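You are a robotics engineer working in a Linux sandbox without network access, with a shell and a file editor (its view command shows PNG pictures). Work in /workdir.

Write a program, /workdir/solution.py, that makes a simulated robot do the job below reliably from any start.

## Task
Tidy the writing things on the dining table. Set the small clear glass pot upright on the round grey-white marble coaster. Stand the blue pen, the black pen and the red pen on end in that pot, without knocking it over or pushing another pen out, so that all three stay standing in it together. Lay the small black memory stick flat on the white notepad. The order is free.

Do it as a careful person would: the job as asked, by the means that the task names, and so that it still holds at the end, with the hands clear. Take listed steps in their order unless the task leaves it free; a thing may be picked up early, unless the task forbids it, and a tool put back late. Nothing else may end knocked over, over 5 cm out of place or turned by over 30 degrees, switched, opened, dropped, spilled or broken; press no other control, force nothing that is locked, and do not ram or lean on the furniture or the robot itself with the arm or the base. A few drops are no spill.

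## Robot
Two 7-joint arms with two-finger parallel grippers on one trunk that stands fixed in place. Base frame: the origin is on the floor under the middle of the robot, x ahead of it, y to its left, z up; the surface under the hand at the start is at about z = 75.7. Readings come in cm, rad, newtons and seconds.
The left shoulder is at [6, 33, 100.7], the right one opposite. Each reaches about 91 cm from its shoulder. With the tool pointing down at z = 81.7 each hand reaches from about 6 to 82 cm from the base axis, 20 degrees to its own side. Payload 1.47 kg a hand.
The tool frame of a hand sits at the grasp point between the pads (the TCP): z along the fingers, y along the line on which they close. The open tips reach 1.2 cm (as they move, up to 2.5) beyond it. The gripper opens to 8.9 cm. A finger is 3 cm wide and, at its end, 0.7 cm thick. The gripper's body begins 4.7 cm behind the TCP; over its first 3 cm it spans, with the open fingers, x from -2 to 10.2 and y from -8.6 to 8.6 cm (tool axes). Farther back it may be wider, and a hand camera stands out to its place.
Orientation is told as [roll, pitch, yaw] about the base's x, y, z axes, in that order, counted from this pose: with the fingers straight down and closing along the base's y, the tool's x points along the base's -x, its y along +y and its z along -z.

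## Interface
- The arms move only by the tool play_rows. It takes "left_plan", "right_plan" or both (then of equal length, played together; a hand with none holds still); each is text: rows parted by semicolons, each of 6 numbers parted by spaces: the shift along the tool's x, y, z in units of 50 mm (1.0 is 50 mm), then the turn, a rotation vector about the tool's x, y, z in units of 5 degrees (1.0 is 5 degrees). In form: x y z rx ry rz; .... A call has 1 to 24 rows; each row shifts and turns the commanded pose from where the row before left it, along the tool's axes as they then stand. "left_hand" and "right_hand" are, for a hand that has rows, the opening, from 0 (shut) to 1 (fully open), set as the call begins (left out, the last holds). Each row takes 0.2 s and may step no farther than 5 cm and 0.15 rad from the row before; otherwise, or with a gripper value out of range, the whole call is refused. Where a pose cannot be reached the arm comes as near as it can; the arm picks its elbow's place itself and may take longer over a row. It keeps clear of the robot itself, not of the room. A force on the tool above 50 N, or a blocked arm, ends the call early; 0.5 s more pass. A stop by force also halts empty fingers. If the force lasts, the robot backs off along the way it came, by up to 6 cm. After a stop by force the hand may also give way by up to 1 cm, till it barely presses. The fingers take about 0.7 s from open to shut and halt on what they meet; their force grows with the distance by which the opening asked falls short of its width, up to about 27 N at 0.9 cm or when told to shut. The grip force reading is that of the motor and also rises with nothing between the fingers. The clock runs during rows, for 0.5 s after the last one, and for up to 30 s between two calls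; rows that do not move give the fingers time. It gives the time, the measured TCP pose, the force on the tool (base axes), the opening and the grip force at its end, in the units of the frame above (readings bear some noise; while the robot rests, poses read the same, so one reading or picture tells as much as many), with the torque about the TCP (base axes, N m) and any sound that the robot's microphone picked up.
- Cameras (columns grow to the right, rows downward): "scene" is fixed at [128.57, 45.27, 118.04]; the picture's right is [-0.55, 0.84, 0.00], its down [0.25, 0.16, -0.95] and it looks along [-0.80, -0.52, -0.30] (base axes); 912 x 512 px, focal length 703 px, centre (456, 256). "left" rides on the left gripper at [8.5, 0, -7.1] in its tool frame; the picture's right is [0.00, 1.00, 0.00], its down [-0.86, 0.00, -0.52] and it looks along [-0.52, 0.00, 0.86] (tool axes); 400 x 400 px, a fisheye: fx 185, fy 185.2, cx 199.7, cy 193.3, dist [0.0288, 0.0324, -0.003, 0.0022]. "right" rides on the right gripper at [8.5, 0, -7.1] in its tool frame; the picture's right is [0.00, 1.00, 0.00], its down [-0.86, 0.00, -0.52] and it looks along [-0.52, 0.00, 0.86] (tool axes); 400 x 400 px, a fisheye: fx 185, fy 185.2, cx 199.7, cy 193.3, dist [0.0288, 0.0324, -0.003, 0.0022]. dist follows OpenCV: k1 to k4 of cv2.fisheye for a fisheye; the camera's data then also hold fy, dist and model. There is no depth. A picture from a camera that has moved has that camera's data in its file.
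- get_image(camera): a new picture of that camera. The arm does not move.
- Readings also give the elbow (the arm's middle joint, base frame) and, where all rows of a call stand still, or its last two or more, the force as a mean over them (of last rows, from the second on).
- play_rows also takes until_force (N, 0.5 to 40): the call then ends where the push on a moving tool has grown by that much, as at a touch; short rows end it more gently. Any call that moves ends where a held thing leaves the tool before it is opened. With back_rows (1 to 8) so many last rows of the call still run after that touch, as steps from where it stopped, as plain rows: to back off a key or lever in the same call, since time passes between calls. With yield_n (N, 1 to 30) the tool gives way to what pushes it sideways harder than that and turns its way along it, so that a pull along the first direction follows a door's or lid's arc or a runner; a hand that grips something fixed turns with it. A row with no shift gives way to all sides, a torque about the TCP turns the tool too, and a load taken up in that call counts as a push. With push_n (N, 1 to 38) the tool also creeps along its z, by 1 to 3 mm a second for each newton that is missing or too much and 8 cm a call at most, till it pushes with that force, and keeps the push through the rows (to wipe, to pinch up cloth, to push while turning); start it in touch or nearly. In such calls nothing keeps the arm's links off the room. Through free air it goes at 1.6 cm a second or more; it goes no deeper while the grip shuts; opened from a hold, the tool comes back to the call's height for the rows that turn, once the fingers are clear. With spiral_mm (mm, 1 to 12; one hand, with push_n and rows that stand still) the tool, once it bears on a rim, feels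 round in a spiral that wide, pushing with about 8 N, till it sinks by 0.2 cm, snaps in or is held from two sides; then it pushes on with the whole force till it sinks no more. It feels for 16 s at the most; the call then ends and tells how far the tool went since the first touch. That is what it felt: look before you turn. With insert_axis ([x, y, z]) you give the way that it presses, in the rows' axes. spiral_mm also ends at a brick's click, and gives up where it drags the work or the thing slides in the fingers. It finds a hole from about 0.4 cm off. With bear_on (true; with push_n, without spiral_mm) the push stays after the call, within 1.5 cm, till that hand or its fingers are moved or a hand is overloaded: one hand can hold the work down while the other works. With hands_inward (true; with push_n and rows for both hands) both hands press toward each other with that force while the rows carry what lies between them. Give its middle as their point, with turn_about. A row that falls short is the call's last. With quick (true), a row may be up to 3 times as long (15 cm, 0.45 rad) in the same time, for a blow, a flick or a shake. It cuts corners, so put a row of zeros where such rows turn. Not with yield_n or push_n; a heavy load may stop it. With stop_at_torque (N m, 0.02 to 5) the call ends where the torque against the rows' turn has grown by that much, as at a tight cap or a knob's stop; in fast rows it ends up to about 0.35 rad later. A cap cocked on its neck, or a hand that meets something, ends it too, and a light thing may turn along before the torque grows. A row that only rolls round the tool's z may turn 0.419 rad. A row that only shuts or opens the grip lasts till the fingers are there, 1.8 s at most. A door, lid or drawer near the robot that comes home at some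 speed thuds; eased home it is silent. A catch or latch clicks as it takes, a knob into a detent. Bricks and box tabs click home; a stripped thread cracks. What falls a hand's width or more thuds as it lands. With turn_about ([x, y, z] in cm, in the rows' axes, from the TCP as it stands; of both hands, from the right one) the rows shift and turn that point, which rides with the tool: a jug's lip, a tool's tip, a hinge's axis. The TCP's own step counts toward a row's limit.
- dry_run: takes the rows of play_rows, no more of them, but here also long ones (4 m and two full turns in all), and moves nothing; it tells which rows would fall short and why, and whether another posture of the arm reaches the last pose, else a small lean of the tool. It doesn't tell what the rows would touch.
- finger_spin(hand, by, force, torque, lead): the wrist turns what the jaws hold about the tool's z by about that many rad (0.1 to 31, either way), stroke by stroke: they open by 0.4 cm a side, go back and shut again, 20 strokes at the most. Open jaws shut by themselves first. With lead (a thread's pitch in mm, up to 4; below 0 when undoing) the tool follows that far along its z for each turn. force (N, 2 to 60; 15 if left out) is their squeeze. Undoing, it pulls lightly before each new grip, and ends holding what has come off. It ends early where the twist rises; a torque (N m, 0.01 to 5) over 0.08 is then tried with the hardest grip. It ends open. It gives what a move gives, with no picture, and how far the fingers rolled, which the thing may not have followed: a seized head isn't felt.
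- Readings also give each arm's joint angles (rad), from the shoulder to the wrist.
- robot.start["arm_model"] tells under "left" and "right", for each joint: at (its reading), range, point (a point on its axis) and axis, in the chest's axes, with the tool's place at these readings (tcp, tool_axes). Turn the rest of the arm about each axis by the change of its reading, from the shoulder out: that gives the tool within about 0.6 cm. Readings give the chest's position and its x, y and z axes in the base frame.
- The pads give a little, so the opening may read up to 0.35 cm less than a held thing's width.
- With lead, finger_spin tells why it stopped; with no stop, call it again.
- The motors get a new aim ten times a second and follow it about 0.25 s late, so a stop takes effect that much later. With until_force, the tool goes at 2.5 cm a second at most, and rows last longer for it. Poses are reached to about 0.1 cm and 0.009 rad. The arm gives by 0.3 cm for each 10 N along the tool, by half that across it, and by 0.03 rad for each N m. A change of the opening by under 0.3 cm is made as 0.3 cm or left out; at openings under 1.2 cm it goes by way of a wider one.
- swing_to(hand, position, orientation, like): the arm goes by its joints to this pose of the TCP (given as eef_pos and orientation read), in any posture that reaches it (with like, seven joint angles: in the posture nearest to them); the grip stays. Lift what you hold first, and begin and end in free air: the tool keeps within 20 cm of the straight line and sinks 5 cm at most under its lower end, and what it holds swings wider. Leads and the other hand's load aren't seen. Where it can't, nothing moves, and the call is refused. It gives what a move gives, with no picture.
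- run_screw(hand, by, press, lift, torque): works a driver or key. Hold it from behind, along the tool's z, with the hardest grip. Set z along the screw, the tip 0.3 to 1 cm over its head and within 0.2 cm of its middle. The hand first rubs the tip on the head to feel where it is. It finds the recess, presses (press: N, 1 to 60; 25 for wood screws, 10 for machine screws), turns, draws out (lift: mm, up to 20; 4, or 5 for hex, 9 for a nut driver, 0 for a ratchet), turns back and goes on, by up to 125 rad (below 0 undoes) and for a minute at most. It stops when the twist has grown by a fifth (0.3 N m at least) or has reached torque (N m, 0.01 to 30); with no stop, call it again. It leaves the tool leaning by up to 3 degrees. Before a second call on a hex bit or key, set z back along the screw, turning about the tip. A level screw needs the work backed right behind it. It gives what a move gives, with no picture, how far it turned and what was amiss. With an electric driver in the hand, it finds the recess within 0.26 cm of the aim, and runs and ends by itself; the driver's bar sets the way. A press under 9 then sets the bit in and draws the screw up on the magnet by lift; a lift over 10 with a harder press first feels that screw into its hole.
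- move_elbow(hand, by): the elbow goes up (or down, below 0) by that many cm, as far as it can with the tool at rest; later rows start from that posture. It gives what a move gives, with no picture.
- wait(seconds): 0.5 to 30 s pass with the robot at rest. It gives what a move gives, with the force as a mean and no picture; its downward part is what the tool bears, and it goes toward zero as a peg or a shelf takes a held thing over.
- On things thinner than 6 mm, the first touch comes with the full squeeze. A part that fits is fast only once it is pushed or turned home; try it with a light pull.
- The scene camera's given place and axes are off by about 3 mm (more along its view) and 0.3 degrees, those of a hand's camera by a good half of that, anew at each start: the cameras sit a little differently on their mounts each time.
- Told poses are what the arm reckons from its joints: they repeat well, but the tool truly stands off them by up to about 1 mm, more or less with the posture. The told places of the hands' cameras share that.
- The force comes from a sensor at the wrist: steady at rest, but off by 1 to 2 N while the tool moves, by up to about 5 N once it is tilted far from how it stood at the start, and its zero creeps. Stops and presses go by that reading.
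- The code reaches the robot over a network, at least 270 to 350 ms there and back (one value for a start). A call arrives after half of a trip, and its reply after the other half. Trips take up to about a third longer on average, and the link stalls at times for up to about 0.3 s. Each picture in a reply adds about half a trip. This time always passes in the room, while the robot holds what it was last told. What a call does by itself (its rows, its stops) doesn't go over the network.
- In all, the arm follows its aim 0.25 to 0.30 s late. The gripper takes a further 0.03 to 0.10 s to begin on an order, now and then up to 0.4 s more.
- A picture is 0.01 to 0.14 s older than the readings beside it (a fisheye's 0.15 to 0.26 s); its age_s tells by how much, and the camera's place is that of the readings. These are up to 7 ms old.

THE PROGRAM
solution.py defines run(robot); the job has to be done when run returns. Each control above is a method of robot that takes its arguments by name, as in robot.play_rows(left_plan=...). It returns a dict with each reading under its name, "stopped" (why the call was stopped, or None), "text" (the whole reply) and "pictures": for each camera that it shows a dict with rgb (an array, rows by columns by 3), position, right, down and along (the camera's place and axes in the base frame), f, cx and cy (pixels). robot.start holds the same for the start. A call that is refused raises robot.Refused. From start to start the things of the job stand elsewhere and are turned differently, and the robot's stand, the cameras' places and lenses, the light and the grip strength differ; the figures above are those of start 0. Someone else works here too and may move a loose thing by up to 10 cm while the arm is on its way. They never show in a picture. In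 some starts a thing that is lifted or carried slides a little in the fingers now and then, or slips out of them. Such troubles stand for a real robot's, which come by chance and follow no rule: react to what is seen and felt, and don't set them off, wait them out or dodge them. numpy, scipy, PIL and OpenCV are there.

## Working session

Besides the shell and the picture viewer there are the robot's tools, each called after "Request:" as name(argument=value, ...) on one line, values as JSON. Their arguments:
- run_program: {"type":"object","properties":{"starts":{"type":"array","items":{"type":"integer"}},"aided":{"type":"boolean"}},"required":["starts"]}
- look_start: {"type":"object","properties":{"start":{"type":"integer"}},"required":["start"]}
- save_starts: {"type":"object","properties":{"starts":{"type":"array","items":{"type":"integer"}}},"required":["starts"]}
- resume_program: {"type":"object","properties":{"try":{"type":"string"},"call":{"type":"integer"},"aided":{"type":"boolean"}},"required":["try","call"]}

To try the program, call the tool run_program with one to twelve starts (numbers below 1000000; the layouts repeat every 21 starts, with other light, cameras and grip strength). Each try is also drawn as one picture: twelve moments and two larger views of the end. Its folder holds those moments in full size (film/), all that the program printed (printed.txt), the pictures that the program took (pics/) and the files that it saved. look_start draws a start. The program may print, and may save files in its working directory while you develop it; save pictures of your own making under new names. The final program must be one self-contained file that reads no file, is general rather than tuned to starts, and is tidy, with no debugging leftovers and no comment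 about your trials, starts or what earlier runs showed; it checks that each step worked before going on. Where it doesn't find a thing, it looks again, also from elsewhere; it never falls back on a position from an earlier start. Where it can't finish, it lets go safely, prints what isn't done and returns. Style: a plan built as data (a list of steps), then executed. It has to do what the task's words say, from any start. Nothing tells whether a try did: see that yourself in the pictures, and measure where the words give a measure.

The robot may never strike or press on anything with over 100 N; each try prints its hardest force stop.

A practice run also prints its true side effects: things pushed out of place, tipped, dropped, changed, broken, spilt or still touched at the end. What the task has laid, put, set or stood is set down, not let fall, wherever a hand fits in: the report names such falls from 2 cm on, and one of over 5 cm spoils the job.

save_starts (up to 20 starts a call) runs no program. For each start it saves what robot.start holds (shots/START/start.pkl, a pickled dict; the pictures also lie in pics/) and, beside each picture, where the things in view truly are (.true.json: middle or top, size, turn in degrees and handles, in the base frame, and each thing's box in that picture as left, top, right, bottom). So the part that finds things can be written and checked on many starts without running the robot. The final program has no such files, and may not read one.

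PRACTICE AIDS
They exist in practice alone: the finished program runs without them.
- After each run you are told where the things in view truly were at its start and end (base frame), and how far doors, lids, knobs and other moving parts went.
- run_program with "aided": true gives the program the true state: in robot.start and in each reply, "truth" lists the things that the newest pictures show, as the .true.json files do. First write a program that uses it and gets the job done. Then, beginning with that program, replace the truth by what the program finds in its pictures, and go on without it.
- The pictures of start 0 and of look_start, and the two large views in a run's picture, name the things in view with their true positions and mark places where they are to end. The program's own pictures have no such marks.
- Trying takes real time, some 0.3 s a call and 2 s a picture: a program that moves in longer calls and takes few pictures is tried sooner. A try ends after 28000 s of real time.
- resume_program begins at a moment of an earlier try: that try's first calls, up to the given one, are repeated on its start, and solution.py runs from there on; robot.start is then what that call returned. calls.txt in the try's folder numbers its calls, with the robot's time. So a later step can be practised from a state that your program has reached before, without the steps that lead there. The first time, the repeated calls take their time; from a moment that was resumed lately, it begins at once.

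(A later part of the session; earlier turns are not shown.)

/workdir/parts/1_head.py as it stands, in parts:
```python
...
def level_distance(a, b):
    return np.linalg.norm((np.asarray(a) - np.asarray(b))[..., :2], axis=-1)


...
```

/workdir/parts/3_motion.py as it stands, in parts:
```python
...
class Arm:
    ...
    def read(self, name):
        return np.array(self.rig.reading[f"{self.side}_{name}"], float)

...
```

```bash
cd /workdir && cat dev/aided_eyes.py dev/logger.py mock.py cv.py showlog.py
```

```text
# ---- development stand-in for the vision: reads the truth
class View:
    def __init__(self, picture, position, frame, width): self.position,self.frame,self.width=position,frame,width
NAMES={'yoghurt pot':'pot','marble coaster':'coaster','memory stick':'stick','notepad':'notepad','fruit bowl':'bowl'}
TRUTH={}
def note_truth(reply):
    if 'truth' not in reply: return
    pens=[t for t in reply['truth'] if t['name']=='pen']
    for t in reply['truth']:
        if t['name'] in NAMES: TRUTH[NAMES[t['name']]]=t
    if len(pens)==3:
        for n,t in zip(PENS,pens): TRUTH[n]=t
def true_rod(t):
    h=t['foot_top_z'][1]-t['foot_top_z'][0]
    e=np.radians(np.arange(0,85,0.25)); e=e[np.argmin(np.abs(12*np.sin(e)+1.1*np.cos(e)-h))]
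    if abs(np.degrees(e)-t['tilt'])<12: e=np.radians(t['tilt'])
    d=bearing(float(t['yaw']))*np.cos(e)-UP*np.sin(e)
    return Rod(np.array(t['centre'])+6*d,-d)
class Eyes:
    def __init__(self, places): self.places=places
    def note_bowl(self, views):
        t=TRUTH['stick']; p=Place(np.array([*t['centre'][:2],TABLE]),t['yaw']+90.)
        self.places['bowl']=Place(p.point(-9.3,54.7))
    def note_all(self, views):
        for n in ('stick','notepad','coaster','pot')+PENS: self.places[n]=self.find(n,views,None,None)
    def find(self, name, views, near, reach):
        t=TRUTH[name]
        return Place(np.array([*t['centre'][:2],t['foot_top_z'][0]]),float(t['yaw'])+(90 if name=='notepad' else 0) if name not in('pot','coaster') else 0.)
    def find_held(self, name, view, held):
        r=true_rod(TRUTH[name]); e=view.frame.T@(r.end-view.position); a=view.frame.T@r.axis
        if a@held.axis<0: return held
        print('   held',name,'expected',held.end.round(2),held.axis.round(2),'true',e.round(2),a.round(2))
        return Rod(e*[1,0,1],a*[1,0,1]/np.linalg.norm(a*[1,0,1]),held.tip_down)
    def find_potted(self, name, views):
        r=true_rod(TRUTH[name]); f=self.places['pot'].point(up=POT_FLOOR)
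        print('   potted',name,'end',(r.end-f).round(2),'lean',round(math.degrees(math.acos(r.axis[2]))),'heading',round(heading_of(r.axis)),TRUTH[name]['tilt'],TRUTH[name]['foot_top_z'])
        return r if level_distance(r.end,f)<3.5 and r.axis[2]>0.5 else None

# ---- development logger
import pickle, time, traceback, sys
class Logged:
    def __init__(self, robot):
        self.r=robot; self.start=robot.start; self.Refused=robot.Refused; self.log=[]; self.last=robot.start; self.n=0; self.seen={}
        self.note(robot.start)
    def note(self, r):
        if 'note_truth' in globals(): note_truth(r)
    def __getattr__(self, name):
        def call(**k):
            f=sys._getframe(1); names=[]
            while f and len(names)<7:
                if f.f_code.co_name not in ('call','play','<genexpr>','run','real_run','<module>'): names.append(f.f_code.co_name)
                if 'name' in f.f_locals and isinstance(f.f_locals['name'],str) and f.f_code.co_name in('take','put','stand','locate'): names[-1]+=':'+f.f_locals['name'].replace(' pen','')
                if f.f_code.co_name=='run': break
                f=f.f_back
            tag='<'.join(names[:5]); self.n+=1
            try: r=getattr(self.r,name)(**k)
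            except self.Refused as e:
                print('  REFUSED',name,tag,e); raise
            self.note(r)
            if name=='get_image':
                self.log.append((tag,k['camera'],r,self.last)); print(f'  #{self.n} pic{len(self.log)-1} {k["camera"]} {tag}')
            elif name!='dry_run':
                self.last=r; h=k.get('hand') or ('left' if 'left_plan' in k else 'right')
                like=f" dq {np.abs(np.array(k['like'])-r[h+'_joint angles']).max():.2f}" if 'like' in k else ''
                print(f'  #{self.n} t{r["time"]} {h[0]} {tag} {r[h+"_eef_pos"]} w{r[h+"_gripper_width"]} F{r[h+"_contact_force"]}{like}'+(' STOP '+r['stopped'][:110] if r['stopped'] else '')+(' SOUND '+str([l for l in r['text'].split('\n') if 'sound' in l.lower() or 'heard' in l.lower()]) if 'sound' in r['text'].lower() or 'heard' in r['text'].lower() else ''))
            if 'truth' in r:
                for i,t in enumerate(r['truth']):
                    key=(t['name'],[u['name'] for u in r['truth'][:i]].count(t['name'])); old=self.seen.get(key)
                    if old and (np.abs(np.array(old['centre'])-t['centre']).max()>0.25 or abs(old['tilt']-t['tilt'])>2):
                        extra=''
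                        if name!='get_image' and name!='dry_run':
                            R=Rotation.from_euler('xyz',r[h+'_orientation']).as_matrix()@TOOL_DOWN; d=R.T@(np.array(t['centre'])-r[h+'_eef_pos'])
                            if np.linalg.norm(d)<9: extra=f' in tool {d.round(2)}'
                        print('        *',key,t['centre'],t['yaw'],t['tilt'],t['foot_top_z'],extra); self.seen[key]=t
                    if not old: self.seen[key]=t
            return r
        return call
real_run=run
def run(robot):
    L=Logged(robot)
    try: real_run(L)
    finally:
        print('cpu',time.process_time())
        if not getattr(robot,'mock',False): pickle.dump([('start',c,robot.start,robot.start) for c in ('left','right') if c in robot.start.get('pictures',{})]+L.log,open('log.pkl','wb'))
"""Kinematic stand-in for the simulator, to test planning offline."""
import sys, copy, io, contextlib, time, numpy as np, cv
from scipy.spatial.transform import Rotation as Rot
src=''.join(open(f).read() for f in ['parts/1_head.py','dev/aided_eyes.py','parts/3_motion.py','parts/4_job.py','dev/logger.py'])
G={'__name__':'__main__'}; exec(compile(src,'mocked','exec'),G); open('/tmp/mocked.py','w').write(src)
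D=np.diag([-1.,1,-1])
class Mock:
    mock=True
    class Refused(Exception): pass
    def __init__(s,i,rng=None):
        s.start=cv.load(i); s.T=[t for t in copy.deepcopy(cv.truth(i)) if t['name']!='fruit bowl']; s.t=0
        if rng is not None:
            for t in s.T:
                if t['name']=='memory stick' or rng.random()<0.5: continue
                for _ in range(50):
                    a=rng.uniform(0,6.28); c=np.array(t['centre'])+rng.uniform(3,10)*np.array([np.cos(a),np.sin(a),0])
                    if all(u is t or np.linalg.norm((c-u['centre'])[:2])>(max(u['size'][:2])+max(t['size'][:2]))/2*0.9 for u in s.T) and c[0]>24 and -42<c[1]<34: t['centre']=list(c.round(1)); break
        s.ch={h:G['Chain'](s.start['arm_model'][h],np.array(s.start['chest position'])) for h in('left','right')}
        s.q={h:np.array(s.start[h+'_joint angles']) for h in s.ch}; s.w={h:8.88 for h in s.ch}; s.held={}
        s.start['truth']=copy.deepcopy(s.T)
    def pose(s,h): p,R,_,_=s.ch[h].forward(s.q[h]); return p[0],R[0]
    def setrod(s,t,c,d):
        t['centre']=list(c.round(2)); t['yaw']=np.degrees(np.arctan2(d[1],d[0])); e=abs(np.arcsin(np.clip(d[2],-1,1)))
        if t['name']=='pen':
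            if d[2]>0.1: t['yaw']+=180
            t['tilt']=np.degrees(e); hh=12*np.sin(e)+1.1*np.cos(e)
        else: hh=t['size'][2]
        t['foot_top_z']=[round(c[2]-hh/2,2),round(c[2]+hh/2,2)]
    def reply(s,stopped=None):
        r={'stopped':stopped,'text':'','time':round(s.t,1)}
        for h in s.ch:
            p,R=s.pose(h); r.update({h+'_eef_pos':list(p.round(2).tolist()),h+'_orientation':list(Rot.from_matrix(R@D).as_euler('xyz')),h+'_joint angles':list(s.q[h]),h+'_gripper_width':s.w[h],h+'_contact_force':[0,0,0]})
            if h in s.held:
                t,c,d=s.held[h]; s.setrod(t,p+R@c,R@d)
        r['truth']=copy.deepcopy(s.T); return r
    def get_image(s,camera): s.t+=0.4; return {'pictures':{camera:None},'truth':copy.deepcopy(s.T)}
    def swing_to(s,hand,position,orientation,like):
        s.t+=1.5+np.abs(np.array(like)-s.q[hand]).max(); s.q[hand]=np.array(like); return s.reply()
    def support(s,xy):
        z=75.7
        for t in s.T:
            d=np.linalg.norm(np.array(t['centre'][:2])-xy[:2])
            if t['name']=='marble coaster' and d<5.8 or t['name']=='notepad' and d<7.5: z=max(z,t['foot_top_z'][1])
        return z
    def play_rows(s,until_force=None,**k):
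        h='left' if 'left_plan' in k else 'right'; p,R=s.pose(h); s.t+=1
        rows=np.array([[float(v) for v in r.split()] for r in k[h+'_plan'].split(';')]); assert len(rows)<=24
        if h+'_hand' in k:
            w=k[h+'_hand']*8.9; assert 0<=w<=8.9; s.t+=0.7
            if w==0 and h not in s.held:
                tip=p+R[:,2]*2
                for t in s.T:
                    c=np.array(t['centre']); d=G['bearing'](float(t['yaw']))
                    if t['name'] in('pen','memory stick','yoghurt pot') and np.linalg.norm(c-tip)<6 and abs((c-tip)@R[:,1])<0.6:
                        s.held[h]=(t,R.T@(c-p),R.T@d); w=t['size'][0] if abs(d@R[:,1])>0.7 else t['size'][1]
            elif h in s.held and w>s.w[h]:
                t,c,d=s.held.pop(h)
                if t['name']=='pen':
                    pot=[u for u in s.T if u['name']=='yoghurt pot'][0]; f=np.array([*pot['centre'][:2],pot['foot_top_z'][0]+0.7]); dd=R@d
                    if dd[2]>0: dd=-dd
                    if dd[2]<-0.5:
                        end=p+R@c+6*dd; a=np.degrees(np.arctan2(*(-dd[1::-1]))); side=(end-f)@G['bearing'](a+90)
                        u=G['bearing'](a+side*8); ax=u*np.sin(0.6)+np.array([0,0,np.cos(0.6)]); s.setrod(t,f-2.2*u+side*0.7*G['bearing'](a+90)+6*ax,-ax)
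            elif h in s.held: w=s.w[h]
            s.w[h]=round(w,2)
        for r in rows:
            assert np.linalg.norm(r[:3])<=1 and np.linalg.norm(r[3:])*np.radians(5)<=0.15
            p=p+R@r[:3]*5; R=R@Rot.from_rotvec(r[3:]*np.radians(5)).as_matrix(); s.t+=0.2; pen=0
            if until_force:
                low=p+R@[-1.5,0,G['finger_reach'](s.w[h])]; pen=s.support(low)-low[2]
                if h in s.held:
                    t,c,d=s.held[h]; c=p+R@c; d=R@d
                    low=c+6*d*np.sign(-d[2]) if t['name']=='pen' and abs(d[2])>0.3 else c-[0,0,t['size'][2]/2]
                    pen=max(pen,s.support(low)+(0.7 if t['name']=='pen' and abs(d[2])>0.3 else 0)-low[2])
            if pen>0: p=p+[0,0,pen]
            q,ok=s.ch[h].solve(p[None],R[None],s.q[h][None],10)
            if not ok[0]: print('MOCK: falls short',h,p)
            s.q[h]=q[0]
            if pen>0: return s.reply('touch')
        return s.reply()
if __name__=='__main__':
    verbose='-v' in sys.argv
    for a in sys.argv[1:]:
        if a.startswith('-'): continue
        i=int(a); m=Mock(i%21,np.random.default_rng(i) if i>=21 else None); buf=io.StringIO(); t=time.time(); G['TRUTH'].clear()
        try:
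            with contextlib.redirect_stdout(sys.stdout if verbose else buf): G['run'](m)
        except Exception as e:
            import traceback; traceback.print_exc()
        print('==',i,'robot time',round(m.t),'cpu',round(time.time()-t),[l for l in buf.getvalue().split('\n') if l and not l.startswith((' ','cpu'))])
import pickle, json, numpy as np, cv2
def load(i): return pickle.load(open(f'/workdir/shots/{i}/start.pkl','rb'))
def truth(i):
    d={}
    for c in ['scene','left','right']:
        for t in json.load(open(f'/workdir/shots/{i}/pics/000_{c}.true.json'))['things']: d[(t['name'],tuple(t['centre']))]=t
    return list(d.values())
def project(p,P):
    d=np.asarray(P,float)-p['position']
    x,y,z=d@p['right'],d@p['down'],d@p['along']
    if p.get('model')=='fisheye':
        r=np.hypot(x,y)+1e-9; th=np.arctan2(r,z); k=p['dist']; t2=th*th
        s=th*(1+t2*(k[0]+t2*(k[1]+t2*(k[2]+t2*k[3]))))/r
        return np.stack([p['cx']+p['f']*x*s,p['cy']+p['fy']*y*s],-1)
    z=np.maximum(z,1e-3)
    return np.stack([p['cx']+p['f']*x/z,p['cy']+p['f']*y/z],-1)
def ortho(p,x0,x1,y0,y1,res,z=75.7):
    X,Y=np.meshgrid(np.arange(x0,x1,res),np.arange(y0,y1,res),indexing='ij')
    uv=project(p,np.stack([X,Y,np.full_like(X,z)],-1)).astype(np.float32)
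    return cv2.remap(p['rgb'],uv[...,0],uv[...,1],cv2.INTER_CUBIC)
import pickle, sys, numpy as np, cv2
log=pickle.load(open(sys.argv[1]+'/log.pkl','rb'))
sel=sys.argv[2].split(',') if len(sys.argv)>2 and sys.argv[2]!='all' else None
sc=float(sys.argv[3]) if len(sys.argv)>3 else 1.5
nc=int(sys.argv[4]) if len(sys.argv)>4 else 3
ims=[]
for i,(tag,c,r,last) in enumerate(log):
    if c=='scene': continue
    if sel and tag not in sel and str(i) not in sel: continue
    im=cv2.resize(r['pictures'][c]['rgb'],None,fx=sc,fy=sc,interpolation=cv2.INTER_CUBIC); cv2.putText(im,f'{i} {tag}',(5,20),0,0.7,(0,255,0),2); ims.append(im)
while len(ims)%nc: ims.append(ims[0]*0)
cv2.imwrite('v/l.jpg',np.vstack([np.hstack(ims[i:i+nc]) for i in range(0,len(ims),nc)])[:,:,::-1],[1,92])
```

```bash
cd /workdir && python - <<'E'
s=open('parts/1_head.py').read()
s=s.replace("np.linalg.norm((np.asarray(a) - np.asarray(b))[..., :2], axis=-1)","np.linalg.norm(np.asarray(a)[..., :2] - np.asarray(b)[..., :2], axis=-1)")
open('parts/1_head.py','w').write(s)
E
time python mock.py -v 0 2>&1 | cut -c1-200 | tail -130
```

```text
  #17 t27.1 r grip<close_on<take:stick<put:stick [81.24, 0.5, 78.37] w5.5 F[0, 0, 0]
  #18 t28.7 r slide<put:stick [81.24, 0.5, 81.37] w5.5 F[0, 0, 0]
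        * ('memory stick', 0) [np.float64(81.2), np.float64(0.5), np.float64(79.2)] -93.0 0 [np.float64(78.7), np.float64(79.7)]  in tool [-1.28  0.    1.75]
  #19 t32.5 r slide<put:stick [70.84, -32.3, 81.37] w5.5 F[0, 0, 0]
        * ('memory stick', 0) [np.float64(70.8), np.float64(-32.3), np.float64(79.2)] -93.00000000000001 0 [np.float64(78.7), np.float64(79.7)]  in tool [-1.28  0.    1.75]
  #20 pic7 right look<put:stick
  #21 t34.9 r slide<feel<put:stick [70.85, -32.3, 79.17] w5.5 F[0, 0, 0] STOP touch
        * ('memory stick', 0) [np.float64(70.81), np.float64(-32.3), np.float64(77.0)] -92.9999999999999 0 [np.float64(76.5), np.float64(77.5)]  in tool [-1.28  0.    1.75]
  #22 t36.8 r grip<let_go<put:stick [70.85, -32.3, 79.17] w7.3 F[0, 0, 0]
  #23 t38.6 r slide<withdraw<let_go<put:stick [70.85, -32.3, 88.17] w7.3 F[0, 0, 0]
  #24 t40.8 r swing<travel<begin<look_down_on [64.89, -28.88, 88.99] w7.3 F[0, 0, 0] dq 0.00
  #25 pic8 right look<look_down_on
  #26 t43.9 r swing<travel<park<begin<take:pot [30.01, -36.91, 100.6] w7.3 F[0, 0, 0] dq 0.00
  #27 t46.1 l swing<travel<begin<take:pot<put:pot [45.4, 27.7, 91.4] w8.88 F[0, 0, 0] dq 0.00
  #28 pic9 left look<take:pot<put:pot
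  #29 t48.8 l slide<take:pot<put:pot [45.4, 27.7, 87.4] w8.9 F[0, 0, 0]
  #30 pic10 left look<take:pot<put:pot
  #31 t51.3 l slide<take:pot<put:pot [45.4, 27.7, 84.7] w8.9 F[0, 0, 0]
  #32 pic11 left look<take:pot<put:pot
  #33 t54.5 l slide<feel<close_on<take:pot<put:pot [45.4, 27.7, 80.4] w8.9 F[0, 0, 0]
  #34 t56.4 l grip<close_on<take:pot<put:pot [45.4, 27.7, 80.4] w5.8 F[0, 0, 0]
  #35 t58.0 l slide<put:pot [45.4, 27.7, 83.4] w5.8 F[0, 0, 0]
        * ('yoghurt pot', 0) [np.float64(45.4), np.float64(27.7), np.float64(82.1)] 9.000000000000023 0 [np.float64(78.7), np.float64(85.5)]  in tool [0.  0.  1.3]
  #36 t61.8 l slide<put:pot [67.8, 2.5, 83.4] w5.8 F[0, 0, 0]
        * ('yoghurt pot', 0) [np.float64(67.8), np.float64(2.5), np.float64(82.1)] 9.000000000000032 0 [np.float64(78.7), np.float64(85.5)]  in tool [0.  0.  1.3]
  #37 pic12 left look<put:pot
  #38 t64.0 l slide<feel<put:pot [67.8, 2.5, 81.6] w5.8 F[0, 0, 0] STOP touch
        * ('yoghurt pot', 0) [np.float64(67.8), np.float64(2.5), np.float64(80.3)] 9.000000000000028 0 [np.float64(76.9), np.float64(83.7)]  in tool [0.  0.  1.3]
  #39 t65.9 l grip<let_go<put:pot [67.8, 2.5, 81.6] w8.9 F[0, 0, 0]
  #40 t67.7 l slide<withdraw<let_go<put:pot [67.8, 2.5, 90.6] w8.9 F[0, 0, 0]
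  #41 t70.8 l swing<travel<begin<look_down_on [64.38, -3.42, 88.99] w8.9 F[0, 0, 0] dq 0.00
  #42 pic13 left look<look_down_on
  #43 t72.7 l swing<travel<begin<look_down_on [64.38, -3.42, 88.99] w8.9 F[0, 0, 0] dq 0.00
  #44 pic14 left look<look_down_on
  #45 t75.9 l swing<travel<begin<take:black<stand:black [43.05, 1.58, 87.35] w8.9 F[0, 0, 0] dq 0.00
  #46 pic15 left look<take:black<stand:black
  #47 t78.6 l slide<take:black<stand:black [43.05, 1.58, 83.35] w3.0 F[0, 0, 0]
  #48 pic16 left look<take:black<stand:black
  #49 t81.1 l slide<take:black<stand:black [43.05, 1.57, 80.66] w3.0 F[0, 0, 0]
  #50 pic17 left look<take:black<stand:black
  #51 t83.5 l slide<feel<close_on<take:black<stand:black [43.05, 1.58, 78.35] w3.0 F[0, 0, 0] STOP touch
  #52 t85.4 l grip<close_on<take:black<stand:black [43.05, 1.58, 78.35] w1.1 F[0, 0, 0]
  #53 t87.2 l slide<stand:black [43.05, 1.58, 87.35] w1.1 F[0, 0, 0]
        * ('pen', 1) [np.float64(46.9), np.float64(3.8), np.float64(85.2)] 30.000000000000025 5.1660643637712886e-15 [np.float64(84.65), np.float64(85.75)]  in tool [4.   0.   2.89]
  #54 t89.5 l swing<swing<travel<begin<stand:black [58.46, -12.59, 97.17] w1.1 F[0, 0, 0] dq 0.00
        * ('pen', 1) [np.float64(60.49), np.float64(-10.78), np.float64(93.05)] 73.19116145119214 40.5552757335732 [np.float64(88.73), np.float64(97.37)]  in tool [ 4.   -0.    2.89]
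  #55 t91.7 l swing<swing<travel<begin<stand:black [68.6, 2.2, 101.05] w1.1 F[0, 0, 0] dq 0.00
        * ('pen', 1) [np.float64(69.95), np.float64(2.2), np.float64(96.3)] 179.9999999999998 79.9999999999998 [np.float64(90.3), np.float64(102.31)]  in tool [ 4.   -0.    2.89]
  #56 pic18 left look<stand:black
   held black pen expected [9.92 0.   3.88] [-0.98 -0.   -0.17] true [ 9.91 -0.    3.94] [-0.98  0.   -0.17]
black pen left (0, np.float64(1.0054887957797056))
  #57 t93.9 l slide<stand:black [67.61, 2.2, 95.75] w1.1 F[0, 0, 0]
        * ('pen', 1) [np.float64(68.96), np.float64(2.2), np.float64(91.0)] 179.99999999999974 79.99999999999984 [np.float64(84.99), np.float64(97.0)]  in tool [ 4.   -0.    2.89]
  #58 pic19 left look<stand:black
   held black pen expected [ 9.91 -0.    3.94] [-0.98  0.   -0.17] true [ 9.91 -0.    3.94] [-0.98  0.   -0.17]
black pen left (0, np.float64(1.0054887957797056))
  #59 t98.5 l slide<feel<stand:black [66.37, 2.2, 88.26] w1.1 F[0, 0, 0] STOP touch
        * ('pen', 1) [np.float64(67.72), np.float64(2.2), np.float64(83.51)] 179.9999999999998 79.99999999999984 [np.float64(77.5), np.float64(89.51)]  in tool [ 4.   -0.    2.89]
  #60 t100.4 l grip<stand:black [66.37, 2.2, 88.26] w2.4 F[0, 0, 0]
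        * ('pen', 1) [np.float64(68.99), np.float64(2.24), np.float64(82.55)] 177.59999999999968 55.622532292150616 [np.float64(77.29), np.float64(87.81)]  in tool [4.47 0.04 4.41]
  #61 t103.0 l slide<stand:black [63.55, 2.2, 97.78] w2.4 F[0, 0, 0]
  #62 t105.5 l swing<swing<travel<begin<look_down_on [64.64, -14.28, 95.13] w2.4 F[0, 0, 0] dq 0.00
  #63 t107.9 l swing<swing<travel<begin<look_down_on [61.88, -0.92, 90.99] w2.4 F[0, 0, 0] dq 0.00
  #64 pic20 left look<look_down_on<look_into_pot<stand:black
   potted black pen end [-2.19 -0.12 -0.  ] lean 34 heading -2 55.622532292150616 [np.float64(77.29), np.float64(87.81)]
  #65 t111.2 l swing<travel<begin<take:red<stand:red [47.92, -15.1, 87.35] w2.4 F[0, 0, 0] dq 0.00
  #66 pic21 left look<take:red<stand:red
  #67 t113.9 l slide<take:red<stand:red [47.92, -15.1, 83.35] w3.0 F[0, 0, 0]
  #68 pic22 left look<take:red<stand:red
  #69 t116.4 l slide<take:red<stand:red [47.92, -15.1, 80.66] w3.0 F[0, 0, 0]
  #70 pic23 left look<take:red<stand:red
  #71 t118.8 l slide<feel<close_on<take:red<stand:red [47.91, -15.1, 78.35] w3.0 F[0, 0, 0] STOP touch
  #72 t120.7 l grip<close_on<take:red<stand:red [47.91, -15.1, 78.35] w1.1 F[0, 0, 0]
  #73 t122.5 l slide<stand:red [47.91, -15.11, 87.35] w1.1 F[0, 0, 0]
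        * ('pen', 2) [np.float64(47.3), np.float64(-10.7), np.float64(85.2)] 97.99999999999991 1.4533691912772993e-14 [np.float64(84.65), np.float64(85.75)]  in tool [4.01 0.01 2.89]
  #74 t125.1 l swing<swing<travel<begin<stand:red [59.73, -24.25, 95.08] w1.1 F[0, 0, 0] dq 0.00
        * ('pen', 2) [np.float64(59.16), np.float64(-23.64), np.float64(90.21)] 123.89191432715457 54.51304680268266 [np.float64(85.01), np.float64(95.42)]  in tool [4.  0.  2.9]
  #75 t127.6 l swing<swing<travel<begin<stand:red [69.2, 4.0, 101.05] w1.1 F[0, 0, 0] dq 0.00
        * ('pen', 2) [np.float64(70.55), np.float64(4.01), np.float64(96.3)] 179.99999999999966 79.99999999999994 [np.float64(90.29), np.float64(102.3)]  in tool [4.   0.01 2.89]
  #76 pic24 left look<stand:red
   held red pen expected [9.92 0.   3.88] [-0.98 -0.   -0.17] true [9.91 0.01 3.94] [-0.98 -0.   -0.17]
red pen left (0, np.float64(0.5674344582779665))
  #77 t129.8 l slide<stand:red [68.21, 4.0, 95.74] w1.1 F[0, 0, 0]
        * ('pen', 2) [np.float64(69.56), np.float64(4.01), np.float64(90.99)] 179.9999999999994 80.00000000000003 [np.float64(84.99), np.float64(97.0)]  in tool [4.   0.01 2.89]
  #78 pic25 left look<stand:red
   held red pen expected [9.91 0.   3.94] [-0.98 -0.   -0.17] true [9.91 0.01 3.94] [-0.98 -0.   -0.17]
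red pen left (0, np.float64(0.5674344582779665))
  #79 t134.4 l slide<feel<stand:red [66.97, 4.0, 88.26] w1.1 F[0, 0, 0] STOP touch
        * ('pen', 2) [np.float64(68.32), np.float64(4.01), np.float64(83.51)] 179.9999999999996 80.00000000000003 [np.float64(77.5), np.float64(89.51)]  in tool [4.   0.01 2.89]
  #80 t136.3 l grip<stand:red [66.97, 4.0, 88.26] w2.4 F[0, 0, 0]
        * ('pen', 2) [np.float64(68.96), np.float64(3.8), np.float64(82.55)] -167.95200000000003 55.622532292150616 [np.float64(77.29), np.float64(87.81)]  in tool [ 4.69 -0.2   3.82]
  #81 t138.9 l slide<stand:red [64.15, 4.0, 97.79] w2.4 F[0, 0, 0]
  #82 t142.3 l swing<travel<begin<look_down_on<look_into_pot [61.88, -0.92, 90.99] w2.4 F[0, 0, 0] dq 0.00
  #83 pic26 left look<look_down_on<look_into_pot<stand:red
   potted black pen end [-2.19 -0.12 -0.  ] lean 34 heading -2 55.622532292150616 [np.float64(77.29), np.float64(87.81)]
   potted red pen end [-2.15  0.59 -0.  ] lean 34 heading 12 55.622532292150616 [np.float64(77.29), np.float64(87.81)]
  #84 t145.8 l swing<travel<park<begin<take:blue [30.01, 36.91, 100.6] w2.4 F[0, 0, 0] dq 0.00
  #85 t149.0 r swing<travel<begin<take:blue<stand:blue [50.88, -32.14, 87.35] w7.3 F[0, 0, 0] dq 0.00
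  #86 pic27 right look<take:blue<stand:blue
  #87 t151.7 r slide<take:blue<stand:blue [50.88, -32.14, 83.35] w3.0 F[0, 0, 0]
  #88 pic28 right look<take:blue<stand:blue
  #89 t154.2 r slide<take:blue<stand:blue [50.89, -32.14, 80.66] w3.0 F[0, 0, 0]
  #90 pic29 right look<take:blue<stand:blue
  #91 t156.6 r slide<feel<close_on<take:blue<stand:blue [50.88, -32.14, 78.35] w3.0 F[0, 0, 0] STOP touch
  #92 t158.5 r grip<close_on<take:blue<stand:blue [50.88, -32.14, 78.35] w1.1 F[0, 0, 0]
  #93 t160.3 r slide<stand:blue [50.88, -32.14, 87.35] w1.1 F[0, 0, 0]
        * ('pen', 0) [np.float64(52.9), np.float64(-36.1), np.float64(85.2)] -62.999999999999986 3.5620869787776543e-16 [np.float64(84.65), np.float64(85.75)]  in tool [ 4.   -0.    2.89]
  #94 t164.2 r swing<travel<begin<stand:blue [69.2, 0.7, 101.05] w1.1 F[0, 0, 0] dq 0.00
        * ('pen', 0) [np.float64(70.55), np.float64(0.7), np.float64(96.3)] -179.99999999999997 79.99999999999989 [np.float64(90.3), np.float64(102.31)]  in tool [4.   0.   2.89]
  #95 pic30 right look<stand:blue
   held blue pen expected [9.92 0.   3.88] [-0.98 -0.   -0.17] true [9.91 0.   3.94] [-0.98 -0.   -0.17]
blue pen right (0, np.float64(0.28063815866324293))
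  #96 t166.4 r slide<stand:blue [68.21, 0.7, 95.75] w1.1 F[0, 0, 0]
        * ('pen', 0) [np.float64(69.56), np.float64(0.7), np.float64(91.0)] -179.99999999999997 79.99999999999984 [np.float64(84.99), np.float64(97.0)]  in tool [ 4.   -0.    2.89]
  #97 pic31 right look<stand:blue
   held blue pen expected [9.91 0.   3.94] [-0.98 -0.   -0.17] true [ 9.91 -0.    3.94] [-0.98  0.   -0.17]
blue pen right (0, np.float64(0.28063815866324293))
  #98 t171.0 r slide<feel<stand:blue [66.97, 0.7, 88.26] w1.1 F[0, 0, 0] STOP touch
        * ('pen', 0) [np.float64(68.32), np.float64(0.7), np.float64(83.51)] 179.99999999999997 79.99999999999989 [np.float64(77.5), np.float64(89.51)]  in tool [ 4.   -0.    2.89]
  #99 t172.9 r grip<stand:blue [66.97, 0.7, 88.26] w2.4 F[0, 0, 0]
        * ('pen', 0) [np.float64(68.95), np.float64(0.94), np.float64(82.55)] 165.58800000000014 55.622532292150616 [np.float64(77.29), np.float64(87.81)]  in tool [4.69 0.24 3.81]
  #100 t175.5 r slide<stand:blue [64.15, 0.7, 97.79] w2.4 F[0, 0, 0]
  #101 t179.1 r swing<travel<begin<look_down_on<look_into_pot [64.38, -3.42, 90.99] w2.4 F[0, 0, 0] dq 0.00
  #102 pic32 right look<look_down_on<look_into_pot<stand:blue
   potted black pen end [-2.19 -0.12 -0.  ] lean 34 heading -2 55.622532292150616 [np.float64(77.29), np.float64(87.81)]
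   potted red pen end [-2.15  0.59 -0.  ] lean 34 heading 12 55.622532292150616 [np.float64(77.29), np.float64(87.81)]
   potted blue pen end [-2.13 -0.72 -0.  ] lean 34 heading -14 55.622532292150616 [np.float64(77.29), np.float64(87.81)]
  #103 t182.4 r swing<travel<park [30.01, -36.91, 100.6] w2.4 F[0, 0, 0] dq 0.00
cpu 10.951279916
== 0 robot time 182 cpu 10 []
real	0m11.029s
user	0m10.240s
sys	0m0.840s
```

```bash
cd /workdir && (OMP_NUM_THREADS=1 python mock.py $(seq 1 10) > /tmp/m1.txt 2>&1 & OMP_NUM_THREADS=1 python mock.py $(seq 11 20) > /tmp/m2.txt 2>&1; wait); cat /tmp/m1.txt /tmp/m2.txt | sed 's/np.float64//g' | cut -c1-420; cat parts/1_head.py dev/aided_eyes.py parts/3_motion.py parts/4_job.py dev/logger.py > solution.py
```

```text
== 1 robot time 180 cpu 7 ['black pen left (0, (0.9579497716010998))', 'black pen left (0, (0.9579497716011058))', 'red pen left (30, (0.5370958598822957))', 'red pen left (30, (0.5370958598822957))', 'blue pen right (0, (0.2806381586632405))', 'blue pen right (0, (0.2806381586632405))']
== 2 robot time 180 cpu 7 ['blue pen left (0, (1.0054887957797056))', 'blue pen left (0, (1.0054887957797056))', 'black pen right (-15, (0.5674344582779642))', 'black pen right (-15, (0.5674344582779642))', 'red pen right (0, (0.28063815866323916))', 'red pen right (0, (0.2806381586632414))']
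== 3 robot time 184 cpu 7 ['red pen right (0, (0.9579497716010998))', 'red pen right (0, (0.9579497716011058))', 'black pen right (-15, (0.5669995735749194))', 'black pen right (-15, (0.5669995735749194))', 'blue pen left (0, (0.2806381586632414))', 'blue pen left (0, (0.2806381586632414))']
== 4 robot time 185 cpu 7 ['red pen left (0, (0.9579497716011058))', 'red pen left (0, (0.9579497716011058))', 'black pen left (0, (0.5674344582779647))', 'black pen left (0, (0.5674344582779647))', 'blue pen right (0, (0.2806381586632407))', 'blue pen right (0, (0.2806381586632407))']
== 5 robot time 182 cpu 6 ['red pen left (0, (1.0054887957797054))', 'red pen left (0, (1.0054887957797054))', 'black pen left (0, (0.5674344582779651))', 'black pen left (0, (0.5674344582779651))', 'blue pen right (15, (0.2872316578313394))', 'blue pen right (15, (0.2872316578313394))']
== 6 robot time 179 cpu 7 ['red pen right (0, (0.9579497716011058))', 'red pen right (0, (0.9579497716010998))', 'black pen left (0, (0.5674344582779642))', 'black pen left (0, (0.5674344582779642))', 'blue pen right (0, (0.2806381586632414))', 'blue pen right (0, (0.2806381586632414))']
== 7 robot time 168 cpu 7 ['black pen right (0, (1.0054887957797058))', 'black pen right (0, (1.0054887957797058))', 'red pen right (0, (0.5674344582779651))', 'red pen right (0, (0.5674344582779651))', 'blue pen right (15, (0.2872316578313394))', 'blue pen right (15, (0.2872316578313394))']
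== 8 robot time 188 cpu 7 ['black pen left (0, (1.0054887957797056))', 'black pen left (0, (1.0054887957797056))', 'MOCK: falls short right [ 57.81998308 -34.63242453  84.68662878]', 'MOCK: falls short right [ 57.81989567 -34.63092546  83.35386905]', 'MOCK: falls short right [ 57.82190449 -34.6332126   85.10257865]', 'MOCK: falls short right [ 57.82214342 -34.63322665  87.35272225]', 'blue pen right (0, (0.5674344582
== 9 robot time 181 cpu 7 ['red pen left (0, (1.0054887957797056))', 'red pen left (0, (1.0054887957797056))', 'black pen right (0, (0.5674344582779642))', 'black pen right (0, (0.5674344582779642))', 'blue pen right (15, (0.2872316578313394))', 'blue pen right (15, (0.2872316578313403))']
== 10 robot time 186 cpu 7 ['black pen right (0, (0.9579497716010998))', 'black pen right (0, (0.9579497716010998))', 'blue pen right (0, (0.5674344582779651))', 'blue pen right (0, (0.5674344582779651))', 'red pen right (0, (0.2806381586632405))', 'red pen right (0, (0.2806381586632405))']
== 11 robot time 183 cpu 9 ['black pen left (0, (0.9579497716011058))', 'black pen left (0, (0.9579497716011058))', 'red pen left (0, (0.5674344582779651))', 'red pen left (0, (0.5674344582779651))', 'blue pen right (0, (0.2806381586632414))', 'blue pen right (0, (0.2806381586632414))']
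== 12 robot time 172 cpu 7 ['red pen right (0, (0.9579497716011058))', 'red pen right (0, (0.9579497716011058))', 'black pen right (-15, (0.5676184987547854))', 'black pen right (-15, (0.5676184987547854))', 'blue pen right (0, (0.2806381586632405))', 'blue pen right (0, (0.2806381586632405))']
== 13 robot time 175 cpu 6 ['blue pen right (0, (0.9579497716011056))', 'blue pen right (0, (0.9579497716011056))', 'black pen right (-15, (0.5669222107800842))', 'black pen right (-15, (0.5669222107800842))', 'red pen right (0, (0.2806381586632407))', 'red pen right (0, (0.2806381586632407))']
== 14 robot time 177 cpu 6 ['red pen left (15, (0.9579497716011076))', 'red pen left (15, (0.9579497716011076))', 'black pen left (30, (0.5674344582779691))', 'black pen left (30, (0.5674344582779691))', 'blue pen right (15, (0.2797278117951343))', 'blue pen right (15, (0.2797278117951343))']
== 15 robot time 180 cpu 7 ['black pen left (0, (0.9579497716010998))', 'black pen left (0, (0.9579497716010998))', 'red pen right (-15, (0.5678506061290371))', 'red pen right (-15, (0.5678506061290371))', 'blue pen right (0, (0.2806381586632414))', 'blue pen right (0, (0.2806381586632414))']
== 16 robot time 177 cpu 7 ['blue pen right (0, (0.9579497716011058))', 'blue pen right (0, (0.9579497716010998))', 'red pen right (-15, (0.567386397063746))', 'red pen right (-15, (0.5673863970632007))', 'black pen right (0, (0.2806381586632414))', 'black pen right (0, (0.2806381586632414))']
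== 17 robot time 190 cpu 7 ['blue pen right (0, (0.9579497716011058))', 'blue pen right (0, (0.9579497716010998))', 'red pen right (-15, (0.5673090310983824))', 'red pen right (-15, (0.5673090310983824))', 'black pen left (0, (0.28063815866324116))', 'black pen left (0, (0.28063815866324116))']
== 18 robot time 187 cpu 7 ['red pen right (-30, (1.0054887957797096))', 'red pen right (-30, (1.0054887957797027))', 'blue pen right (-30, (0.5674344582779653))', 'blue pen right (-30, (0.5674344582779653))', 'black pen left (-15, (0.28723165783133253))', 'black pen left (-15, (0.2872316578313303))']
== 19 robot time 184 cpu 7 ['black pen right (0, (0.9579497716011058))', 'black pen right (0, (0.9579497716010998))', 'blue pen left (0, (0.5674344582779642))', 'blue pen left (0, (0.5674344582779642))', 'red pen right (0, (0.2806381586632414))', 'red pen right (0, (0.2806381586632414))']
== 20 robot time 175 cpu 7 ['blue pen right (0, (0.9579497716011056))', 'blue pen right (0, (0.9579497716010996))', 'red pen right (-15, (0.5679279765150413))', 'red pen right (-15, (0.5679279765150413))', 'black pen right (0, (0.28063815866324116))', 'black pen right (0, (0.28063815866324116))']
```

Request:
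run_program(starts=[0,1,2,3], aided=true)

```text
start 0: the program crashed; ended at 94 s after 57 calls; force stops 0; side effects: biro is still touched; picture: runs/007_start0/film.png
truly, at the start (base frame, cm): yoghurt pot middle [45.4, 27.7, 79.1], turned 9.0 degrees; marble coaster middle [67.8, 2.5, 76.3], turned 70.0 degrees; pen middle [52.9, -36.1, 76.2], turned -63.0 degrees; pen middle [46.9, 3.8, 76.2], turned 30.0 degrees; pen middle [47.3, -10.7, 76.2], turned 98.0 degrees; memory stick middle [81.2, 0.5, 76.2], turned -93.0 degrees; notepad middle [70.8, -32.3, 76.1], turned 180.0 degrees
truly, at the end (base frame, cm): yoghurt pot middle [67.8, 2.4, 80.3], turned 10.0 degrees; marble coaster middle [67.8, 2.5, 76.3], turned 70.0 degrees; pen middle [52.9, -36.1, 76.2], turned -63.0 degrees; pen middle [40.7, 5.9, 91.0], turned 60.0 degrees; pen middle [47.3, -10.7, 76.2], turned 98.0 degrees; memory stick middle [70.7, -32.7, 77.0], turned -95.0 degrees; notepad middle [70.8, -32.3, 76.1], turned 180.0 degrees
73.3 l swing<travel<begin<look_down_on [64.42, -3.4, 88.95] w8.88 F[0.1, -0.1, 0.1] dq 0.01
  #44 pic14 left look<look_down_on
  #45 t76.6 l swing<travel<begin<take:black<stand:black [43.01, 1.54, 87.34] w8.88 F[-0.1, -0.1, 0.2] dq 0.05
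  #46 pic15 left look<take:black<stand:black
  #47 t78.9 l slide<take:black<stand:black [43.09, 1.64, 83.37] w2.95 F[0.0, -0.1, -0.2]
  #48 pic16 left look<take:black<stand:black
  #49 t80.8 l slide<take:black<stand:black [43.01, 1.56, 80.68] w2.95 F[0.2, -0.3, 0.4]
  #50 pic17 left look<take:black<stand:black
  #51 t83.7 l slide<feel<close_on<take:black<stand:black [43.03, 1.51, 78.37] w2.95 F[0.0, -0.1, 0.9] STOP stopped in row 6 (left hand): the force on the tool changed by as much as was asked; the commanded pose now li
  #52 t85.2 l grip<close_on<take:black<stand:black [43.07, 1.55, 78.4] w1.12 F[0.0, -0.1, 0.9]
  #53 t87.1 l slide<stand:black [43.02, 1.61, 87.34] w1.12 F[0.0, -0.1, -0.2]
        * ('pen', 1) [46.8, 3.8, 85.2] 30.0 0 [84.6, 85.7]  in tool [ 3.93 -0.    2.87]
  #54 t90.1 l swing<swing<travel<begin<stand:black [58.36, -12.77, 97.18] w1.08 F[0.1, 0.0, -0.3] dq 0.02
        * ('pen', 1) [60.3, -11.1, 93.1] 73.0 55 [88.6, 97.6]  in tool [ 3.85 -0.06  2.9 ]
  REFUSED swing_to swing<swing<travel<begin<stand:black it found no way there; nothing moved
the robot refused swing_to: it found no way there; nothing moved
  #56 t93.7 l swing<travel<begin<look_down_on<locate:black [38.54, 2.07, 92.97] w1.08 F[0.0, -0.2, -0.1] dq 0.01
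        * ('pen', 1) [40.7, 5.9, 91.0] 60.0 2 [90.2, 91.7]  in tool [ 3.88 -0.03  2.85]
  #57 pic18 left look<look_down_on<locate:black<known<take:black
no clear way to park the left arm
no clear way to park the left arm
no clear way to park the left arm
no clear way to park the left arm
no clear way to park the left arm
no clear way to park the left arm
no clear way to park the left arm
no clear way to park the left arm
cpu 7.40826482
Traceback (most recent call last):
  File "solution.py", line 860, in run
    try: real_run(L)
         ~~~~~~~~^^^
  File "solution.py", line 816, in run
    job.park(arm)
    ~~~~~~~~^^^^^
  File "solution.py", line 531, in park
    raise Trouble(f"no clear way to park the {arm.side} arm")
<run_path>.Trouble: no clear way to park the left arm

start 1: the program crashed; ended at 179 s after 108 calls; force stops 0; side effects: marble coaster was pushed out of place; biro is still touched; picture: runs/007_start1/film.png
truly, at the start (base frame, cm): yoghurt pot middle [50.4, 32.9, 79.1], turned 74.0 degrees; marble coaster middle [46.4, 15.5, 76.3], turned 158.0 degrees; pen middle [42.7, -29.7, 76.2], turned 89.0 degrees; pen middle [31.9, 21.8, 76.2], turned -68.0 degrees; pen middle [35.4, -20.3, 76.2], turned 10.0 degrees; memory stick middle [69.1, 6.3, 76.2], turned -88.0 degrees; notepad middle [55.4, -21.2, 76.1], turned 7.0 degrees
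truly, at the end (base frame, cm): yoghurt pot middle [35.6, -25.0, 80.3], turned 76.0 degrees; marble coaster middle [35.4, -25.1, 76.3], turned 151.0 degrees; pen middle [36.3, -25.6, 82.6], turned 126.0 degrees; pen middle [31.9, 21.8, 85.2], turned -68.0 degrees; pen middle [31.2, -29.8, 76.2], turned -39.0 degrees; memory stick middle [55.5, -21.2, 77.0], turned -88.0 degrees; notepad middle [55.4, -21.2, 76.1], turned 7.0 degrees
tool [ 4.01 -0.04  3.06]
  REFUSED swing_to swing<travel<begin<stand:black it found no way there; nothing moved
the robot refused swing_to: it found no way there; nothing moved
  REFUSED swing_to swing<swing<travel<begin<look_down_on it found no way there; nothing moved
the robot refused swing_to: it found no way there; nothing moved
  REFUSED swing_to swing<swing<travel<begin<look_down_on it found no way there; nothing moved
the robot refused swing_to: it found no way there; nothing moved
  REFUSED swing_to swing<swing<travel<park it found no way there; nothing moved
cpu 8.971321167
Traceback (most recent call last):
  File "solution.py", line 402, in call
    self.reading = getattr(self.robot, control)(**arguments)
                   ~~~~~~~~~~~~~~~~~~~~~~~~~~~~^^^^^^^^^^^^^
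  File "solution.py", line 835, in call
    try: r=getattr(self.r,name)(**k)
           ~~~~~~~~~~~~~~~~~~~~^^^^^
Refused: it found no way there; nothing moved

The above exception was the direct cause of the following exception:

Traceback (most recent call last):
  File "solution.py", line 860, in run
    try: real_run(L)
         ~~~~~~~~^^^
  File "solution.py", line 816, in run
    job.park(arm)
    ~~~~~~~~^^^^^
  File "solution.py", line 530, in park
    if not self.travel(arm, self.parked[arm]):
           ~~~~~~~~~~~^^^^^^^^^^^^^^^^^^^^^^^
  File "solution.py", line 519, in travel
    arm.swing(posture)
    ~~~~~~~~~^^^^^^^^^
  File "solution.py", line 334, in swing
    self.swing((self.joints + joints) / 2)
    ~~~~~~~~~~^^^^^^^^^^^^^^^^^^^^^^^^^^^^
  File "solution.py", line 339, in swing
    self.rig.call("swing_to", hand=self.side, position=tcp[0].tolist(), orientation=orientation.tolist(),
    ~~~~~~~~~~~~~^^^^^^^^^^^^^^^^^^^^^^^^^^^^^^^^^^^^^^^^^^^^^^^^^^^^^^^^^^^^^^^^^^^^^^^^^^^^^^^^^^^^^^^^
  File "solution.py", line 404, in call
    raise Trouble(f"the robot refused {control}: {refusal}") from refusal
<run_path>.Trouble: the robot refused swing_to: it found no way there; nothing moved

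start 2: the program ran to its end; ended at 204 s after 118 calls; force stops 0; side effects: none; picture: runs/007_start2/film.png
truly, at the start (base frame, cm): yoghurt pot middle [33.3, 27.2, 79.1], turned -3.0 degrees; marble coaster middle [56.7, 8.2, 76.3], turned -74.0 degrees; pen middle [44.3, -6.7, 76.2], turned -74.0 degrees; pen middle [39.6, 21.8, 76.2], turned -177.0 degrees; pen middle [32.3, -2.3, 76.2], turned 152.0 degrees; memory stick middle [69.8, 9.1, 76.2], turned -88.0 degrees; notepad middle [62.4, -24.0, 76.1], turned -125.0 degrees
truly, at the end (base frame, cm): yoghurt pot middle [56.8, 8.2, 80.3], turned -2.0 degrees; marble coaster middle [56.7, 8.2, 76.3], turned -74.0 degrees; pen middle [57.8, 8.3, 82.6], turned -178.0 degrees; pen middle [57.8, 7.2, 82.7], turned -177.0 degrees; pen middle [55.1, 8.2, 83.8], turned 81.0 degrees; memory stick middle [62.5, -24.0, 77.0], turned -88.0 degrees; notepad middle [62.4, -24.0, 76.1], turned -125.0 degrees; fruit bowl middle [58.7, 63.5, 94.0], turned -53.0 degrees
take:red<stand:red [36.26, -4.4, 80.7] w3.01 F[-0.1, 0.3, 0.0]
  #105 pic35 right look<take:red<stand:red
  #106 t178.9 r slide<feel<close_on<take:red<stand:red [36.31, -4.39, 78.42] w3.01 F[-0.2, 0.1, 0.0] STOP stopped in row 6 (right hand): the force on the tool changed by as much as was asked; the commanded pose now l
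  #107 t180.5 r grip<close_on<take:red<stand:red [36.32, -4.38, 78.46] w1.12 F[-0.1, 0.2, 1.1]
  #108 t182.4 r slide<stand:red [36.23, -4.4, 87.4] w1.09 F[0.1, 0.3, 0.1]
        * ('pen', 2) [32.2, -2.3, 85.2] 152.0 0 [84.6, 85.8]  in tool [ 4.09 -0.04  2.95]
  #109 t186.7 r swing<travel<begin<stand:red [58.15, 9.98, 101.16] w1.09 F[-0.2, -1.3, -1.2] dq 0.02
        * ('pen', 2) [59.7, 10.0, 96.2] 179.0 82 [90.2, 102.2]  in tool [4.13 0.01 3.16]
  #110 pic36 right look<stand:red
   held red pen expected [9.99 0.   3.99] [-0.99 -0.   -0.17] true [9.99 0.02 4.42] [-0.98 -0.   -0.21]
red pen right (0, np.float64(0.2806381586632405))
  #111 t189.1 r slide<stand:red [57.18, 10.02, 95.99] w1.09 F[-0.4, -1.1, -0.9]
        * ('pen', 2) [58.6, 10.0, 91.0] -180.0 80 [85.0, 97.0]  in tool [ 4.1  -0.01  3.17]
  #112 pic37 right look<stand:red
   held red pen expected [9.99 0.   4.42] [-0.98 -0.   -0.21] true [ 9.98 -0.    4.4 ] [-0.98 -0.   -0.2 ]
red pen right (0, np.float64(0.2806381586632385))
  #113 t192.4 r slide<feel<stand:red [56.68, 10.03, 92.75] w1.09 F[-0.2, -1.1, -0.5] STOP stopped in row 9 (right hand): the force on the tool changed by as much as was asked; the commanded pose now l
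        * ('pen', 2) [58.1, 10.0, 87.7] -180.0 80 [81.7, 93.7]  in tool [ 4.16 -0.02  3.2 ]
  #114 t193.7 r grip<stand:red [56.67, 10.03, 92.74] w2.4 F[0.0, -0.9, -1.0]
        * ('pen', 2) [58.3, 9.8, 87.7] 164.0 76 [81.7, 93.7]  in tool [ 4.07 -0.22  3.39]
  #115 t196.4 r slide<stand:red [53.88, 9.98, 102.35] w2.4 F[-0.1, -1.0, -1.3]
        * ('pen', 0) [57.8, 8.3, 82.6] -178.0 61 [77.1, 88.1] 
        * ('pen', 2) [55.1, 8.2, 83.8] 81.0 86 [77.8, 89.8] 
  #116 t200.0 r swing<travel<begin<look_down_on<look_into_pot [56.82, 1.35, 90.99] w2.4 F[-0.2, -0.3, 0.0] dq 0.03
  #117 pic38 right look<look_down_on<look_into_pot<stand:red
   potted blue pen end [-1.91 -0.   -0.25] lean 29 heading 2 61 [77.1, 88.1]
   potted black pen end [-1.81 -1.15 -0.2 ] lean 28 heading 3 62 [77.1, 88.2]
   potted red pen end [-1.63  0.41  0.21] lean 4 heading -99 86 [77.8, 89.8]
  #118 t203.4 r swing<travel<park [29.97, -36.93, 100.6] w2.4 F[0.2, 0.1, -0.2] dq 0.01
cpu 10.465430049

start 3: the program crashed; ended at 123 s after 75 calls; force stops 0; side effects: biro is still touched; picture: runs/007_start3/film.png
truly, at the start (base frame, cm): yoghurt pot middle [60.9, 22.8, 79.1], turned 62.0 degrees; marble coaster middle [57.4, 7.1, 76.3], turned -64.0 degrees; pen middle [46.8, -16.1, 76.2], turned -165.0 degrees; pen middle [35.2, 11.9, 76.2], turned -53.0 degrees; pen middle [40.0, -6.1, 76.2], turned 146.0 degrees; memory stick middle [73.6, 6.8, 76.2], turned -85.0 degrees; notepad middle [67.6, -26.3, 76.1], turned -139.0 degrees
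truly, at the end (base frame, cm): yoghurt pot middle [57.6, 7.1, 80.3], turned 62.0 degrees; marble coaster middle [57.4, 7.1, 76.3], turned -64.0 degrees; pen middle [46.8, -16.1, 76.2], turned -165.0 degrees; pen middle [40.9, 10.1, 90.9], turned -60.0 degrees; pen middle [58.6, 6.8, 82.5], turned -178.0 degrees; memory stick middle [67.7, -26.2, 77.0], turned -85.0 degrees; notepad middle [67.6, -26.3, 76.1], turned -139.0 degrees; fruit bowl middle [59.5, 60.5, 94.0], turned -50.0 degrees
   * ('pen', 2) [58.6, 6.8, 82.6] -178.0 59 [77.1, 88.0]  in tool [4.38 0.35 3.25]
  #61 t102.0 r slide<stand:red [55.07, 6.45, 97.89] w2.4 F[-0.6, -0.2, -0.1]
  #62 t105.5 r swing<travel<begin<look_down_on<look_into_pot [54.23, 1.18, 91.02] w2.4 F[-0.6, -0.2, 0.2] dq 0.05
  #63 pic20 right look<look_down_on<look_into_pot<stand:red
   potted red pen end [-2.18 -0.41 -0.19] lean 32 heading 2 58 [77.1, 88.0]
  #64 t110.2 r swing<travel<begin<take:black<stand:black [32.52, 15.45, 87.38] w2.4 F[-0.5, -0.3, 0.1] dq 0.03
  #65 pic21 right look<take:black<stand:black
  #66 t112.1 r slide<take:black<stand:black [32.55, 15.45, 83.35] w3.0 F[-0.4, -0.3, 0.2]
  #67 pic22 right look<take:black<stand:black
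  #68 t113.8 r slide<take:black<stand:black [32.55, 15.44, 80.65] w3.0 F[-0.6, -0.4, 0.4]
  #69 pic23 right look<take:black<stand:black
  #70 t116.4 r slide<feel<close_on<take:black<stand:black [32.53, 15.46, 78.49] w3.0 F[-0.7, -1.0, 1.2] STOP stopped in row 6 (right hand): the force on the tool changed by as much as was asked; the commanded pose now l
  #71 t117.6 r grip<close_on<take:black<stand:black [32.54, 15.47, 78.51] w1.08 F[-0.2, -0.2, 0.9]
  #72 t119.2 r slide<stand:black [32.47, 15.42, 87.5] w1.08 F[-0.6, -0.1, -0.2]
        * ('pen', 1) [35.1, 11.9, 85.2] -53.0 0 [84.7, 85.8]  in tool [3.93 0.01 3.03]
  REFUSED swing_to swing<travel<begin<stand:black it found no way there; nothing moved
the robot refused swing_to: it found no way there; nothing moved
  #74 t122.3 r swing<travel<begin<look_down_on<locate:black [38.57, 14.0, 93.06] w1.08 F[-0.9, -0.3, 0.3] dq 0.00
        * ('pen', 1) [40.8, 10.1, 90.9] -60.0 2 [90.2, 91.7]  in tool [3.94 0.05 3.05]
  #75 pic24 right look<look_down_on<locate:black<known<take:black
no clear way to park the right arm
no clear way to park the right arm
no clear way to park the right arm
no clear way to park the right arm
no clear way to park the right arm
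cpu 8.928987353
Traceback (most recent call last):
  File "solution.py", line 860, in run
    try: real_run(L)
         ~~~~~~~~^^^
  File "solution.py", line 816, in run
    job.park(arm)
    ~~~~~~~~^^^^^
  File "solution.py", line 531, in park
    raise Trouble(f"no clear way to park the {arm.side} arm")
<run_path>.Trouble: no clear way to park the right arm
```

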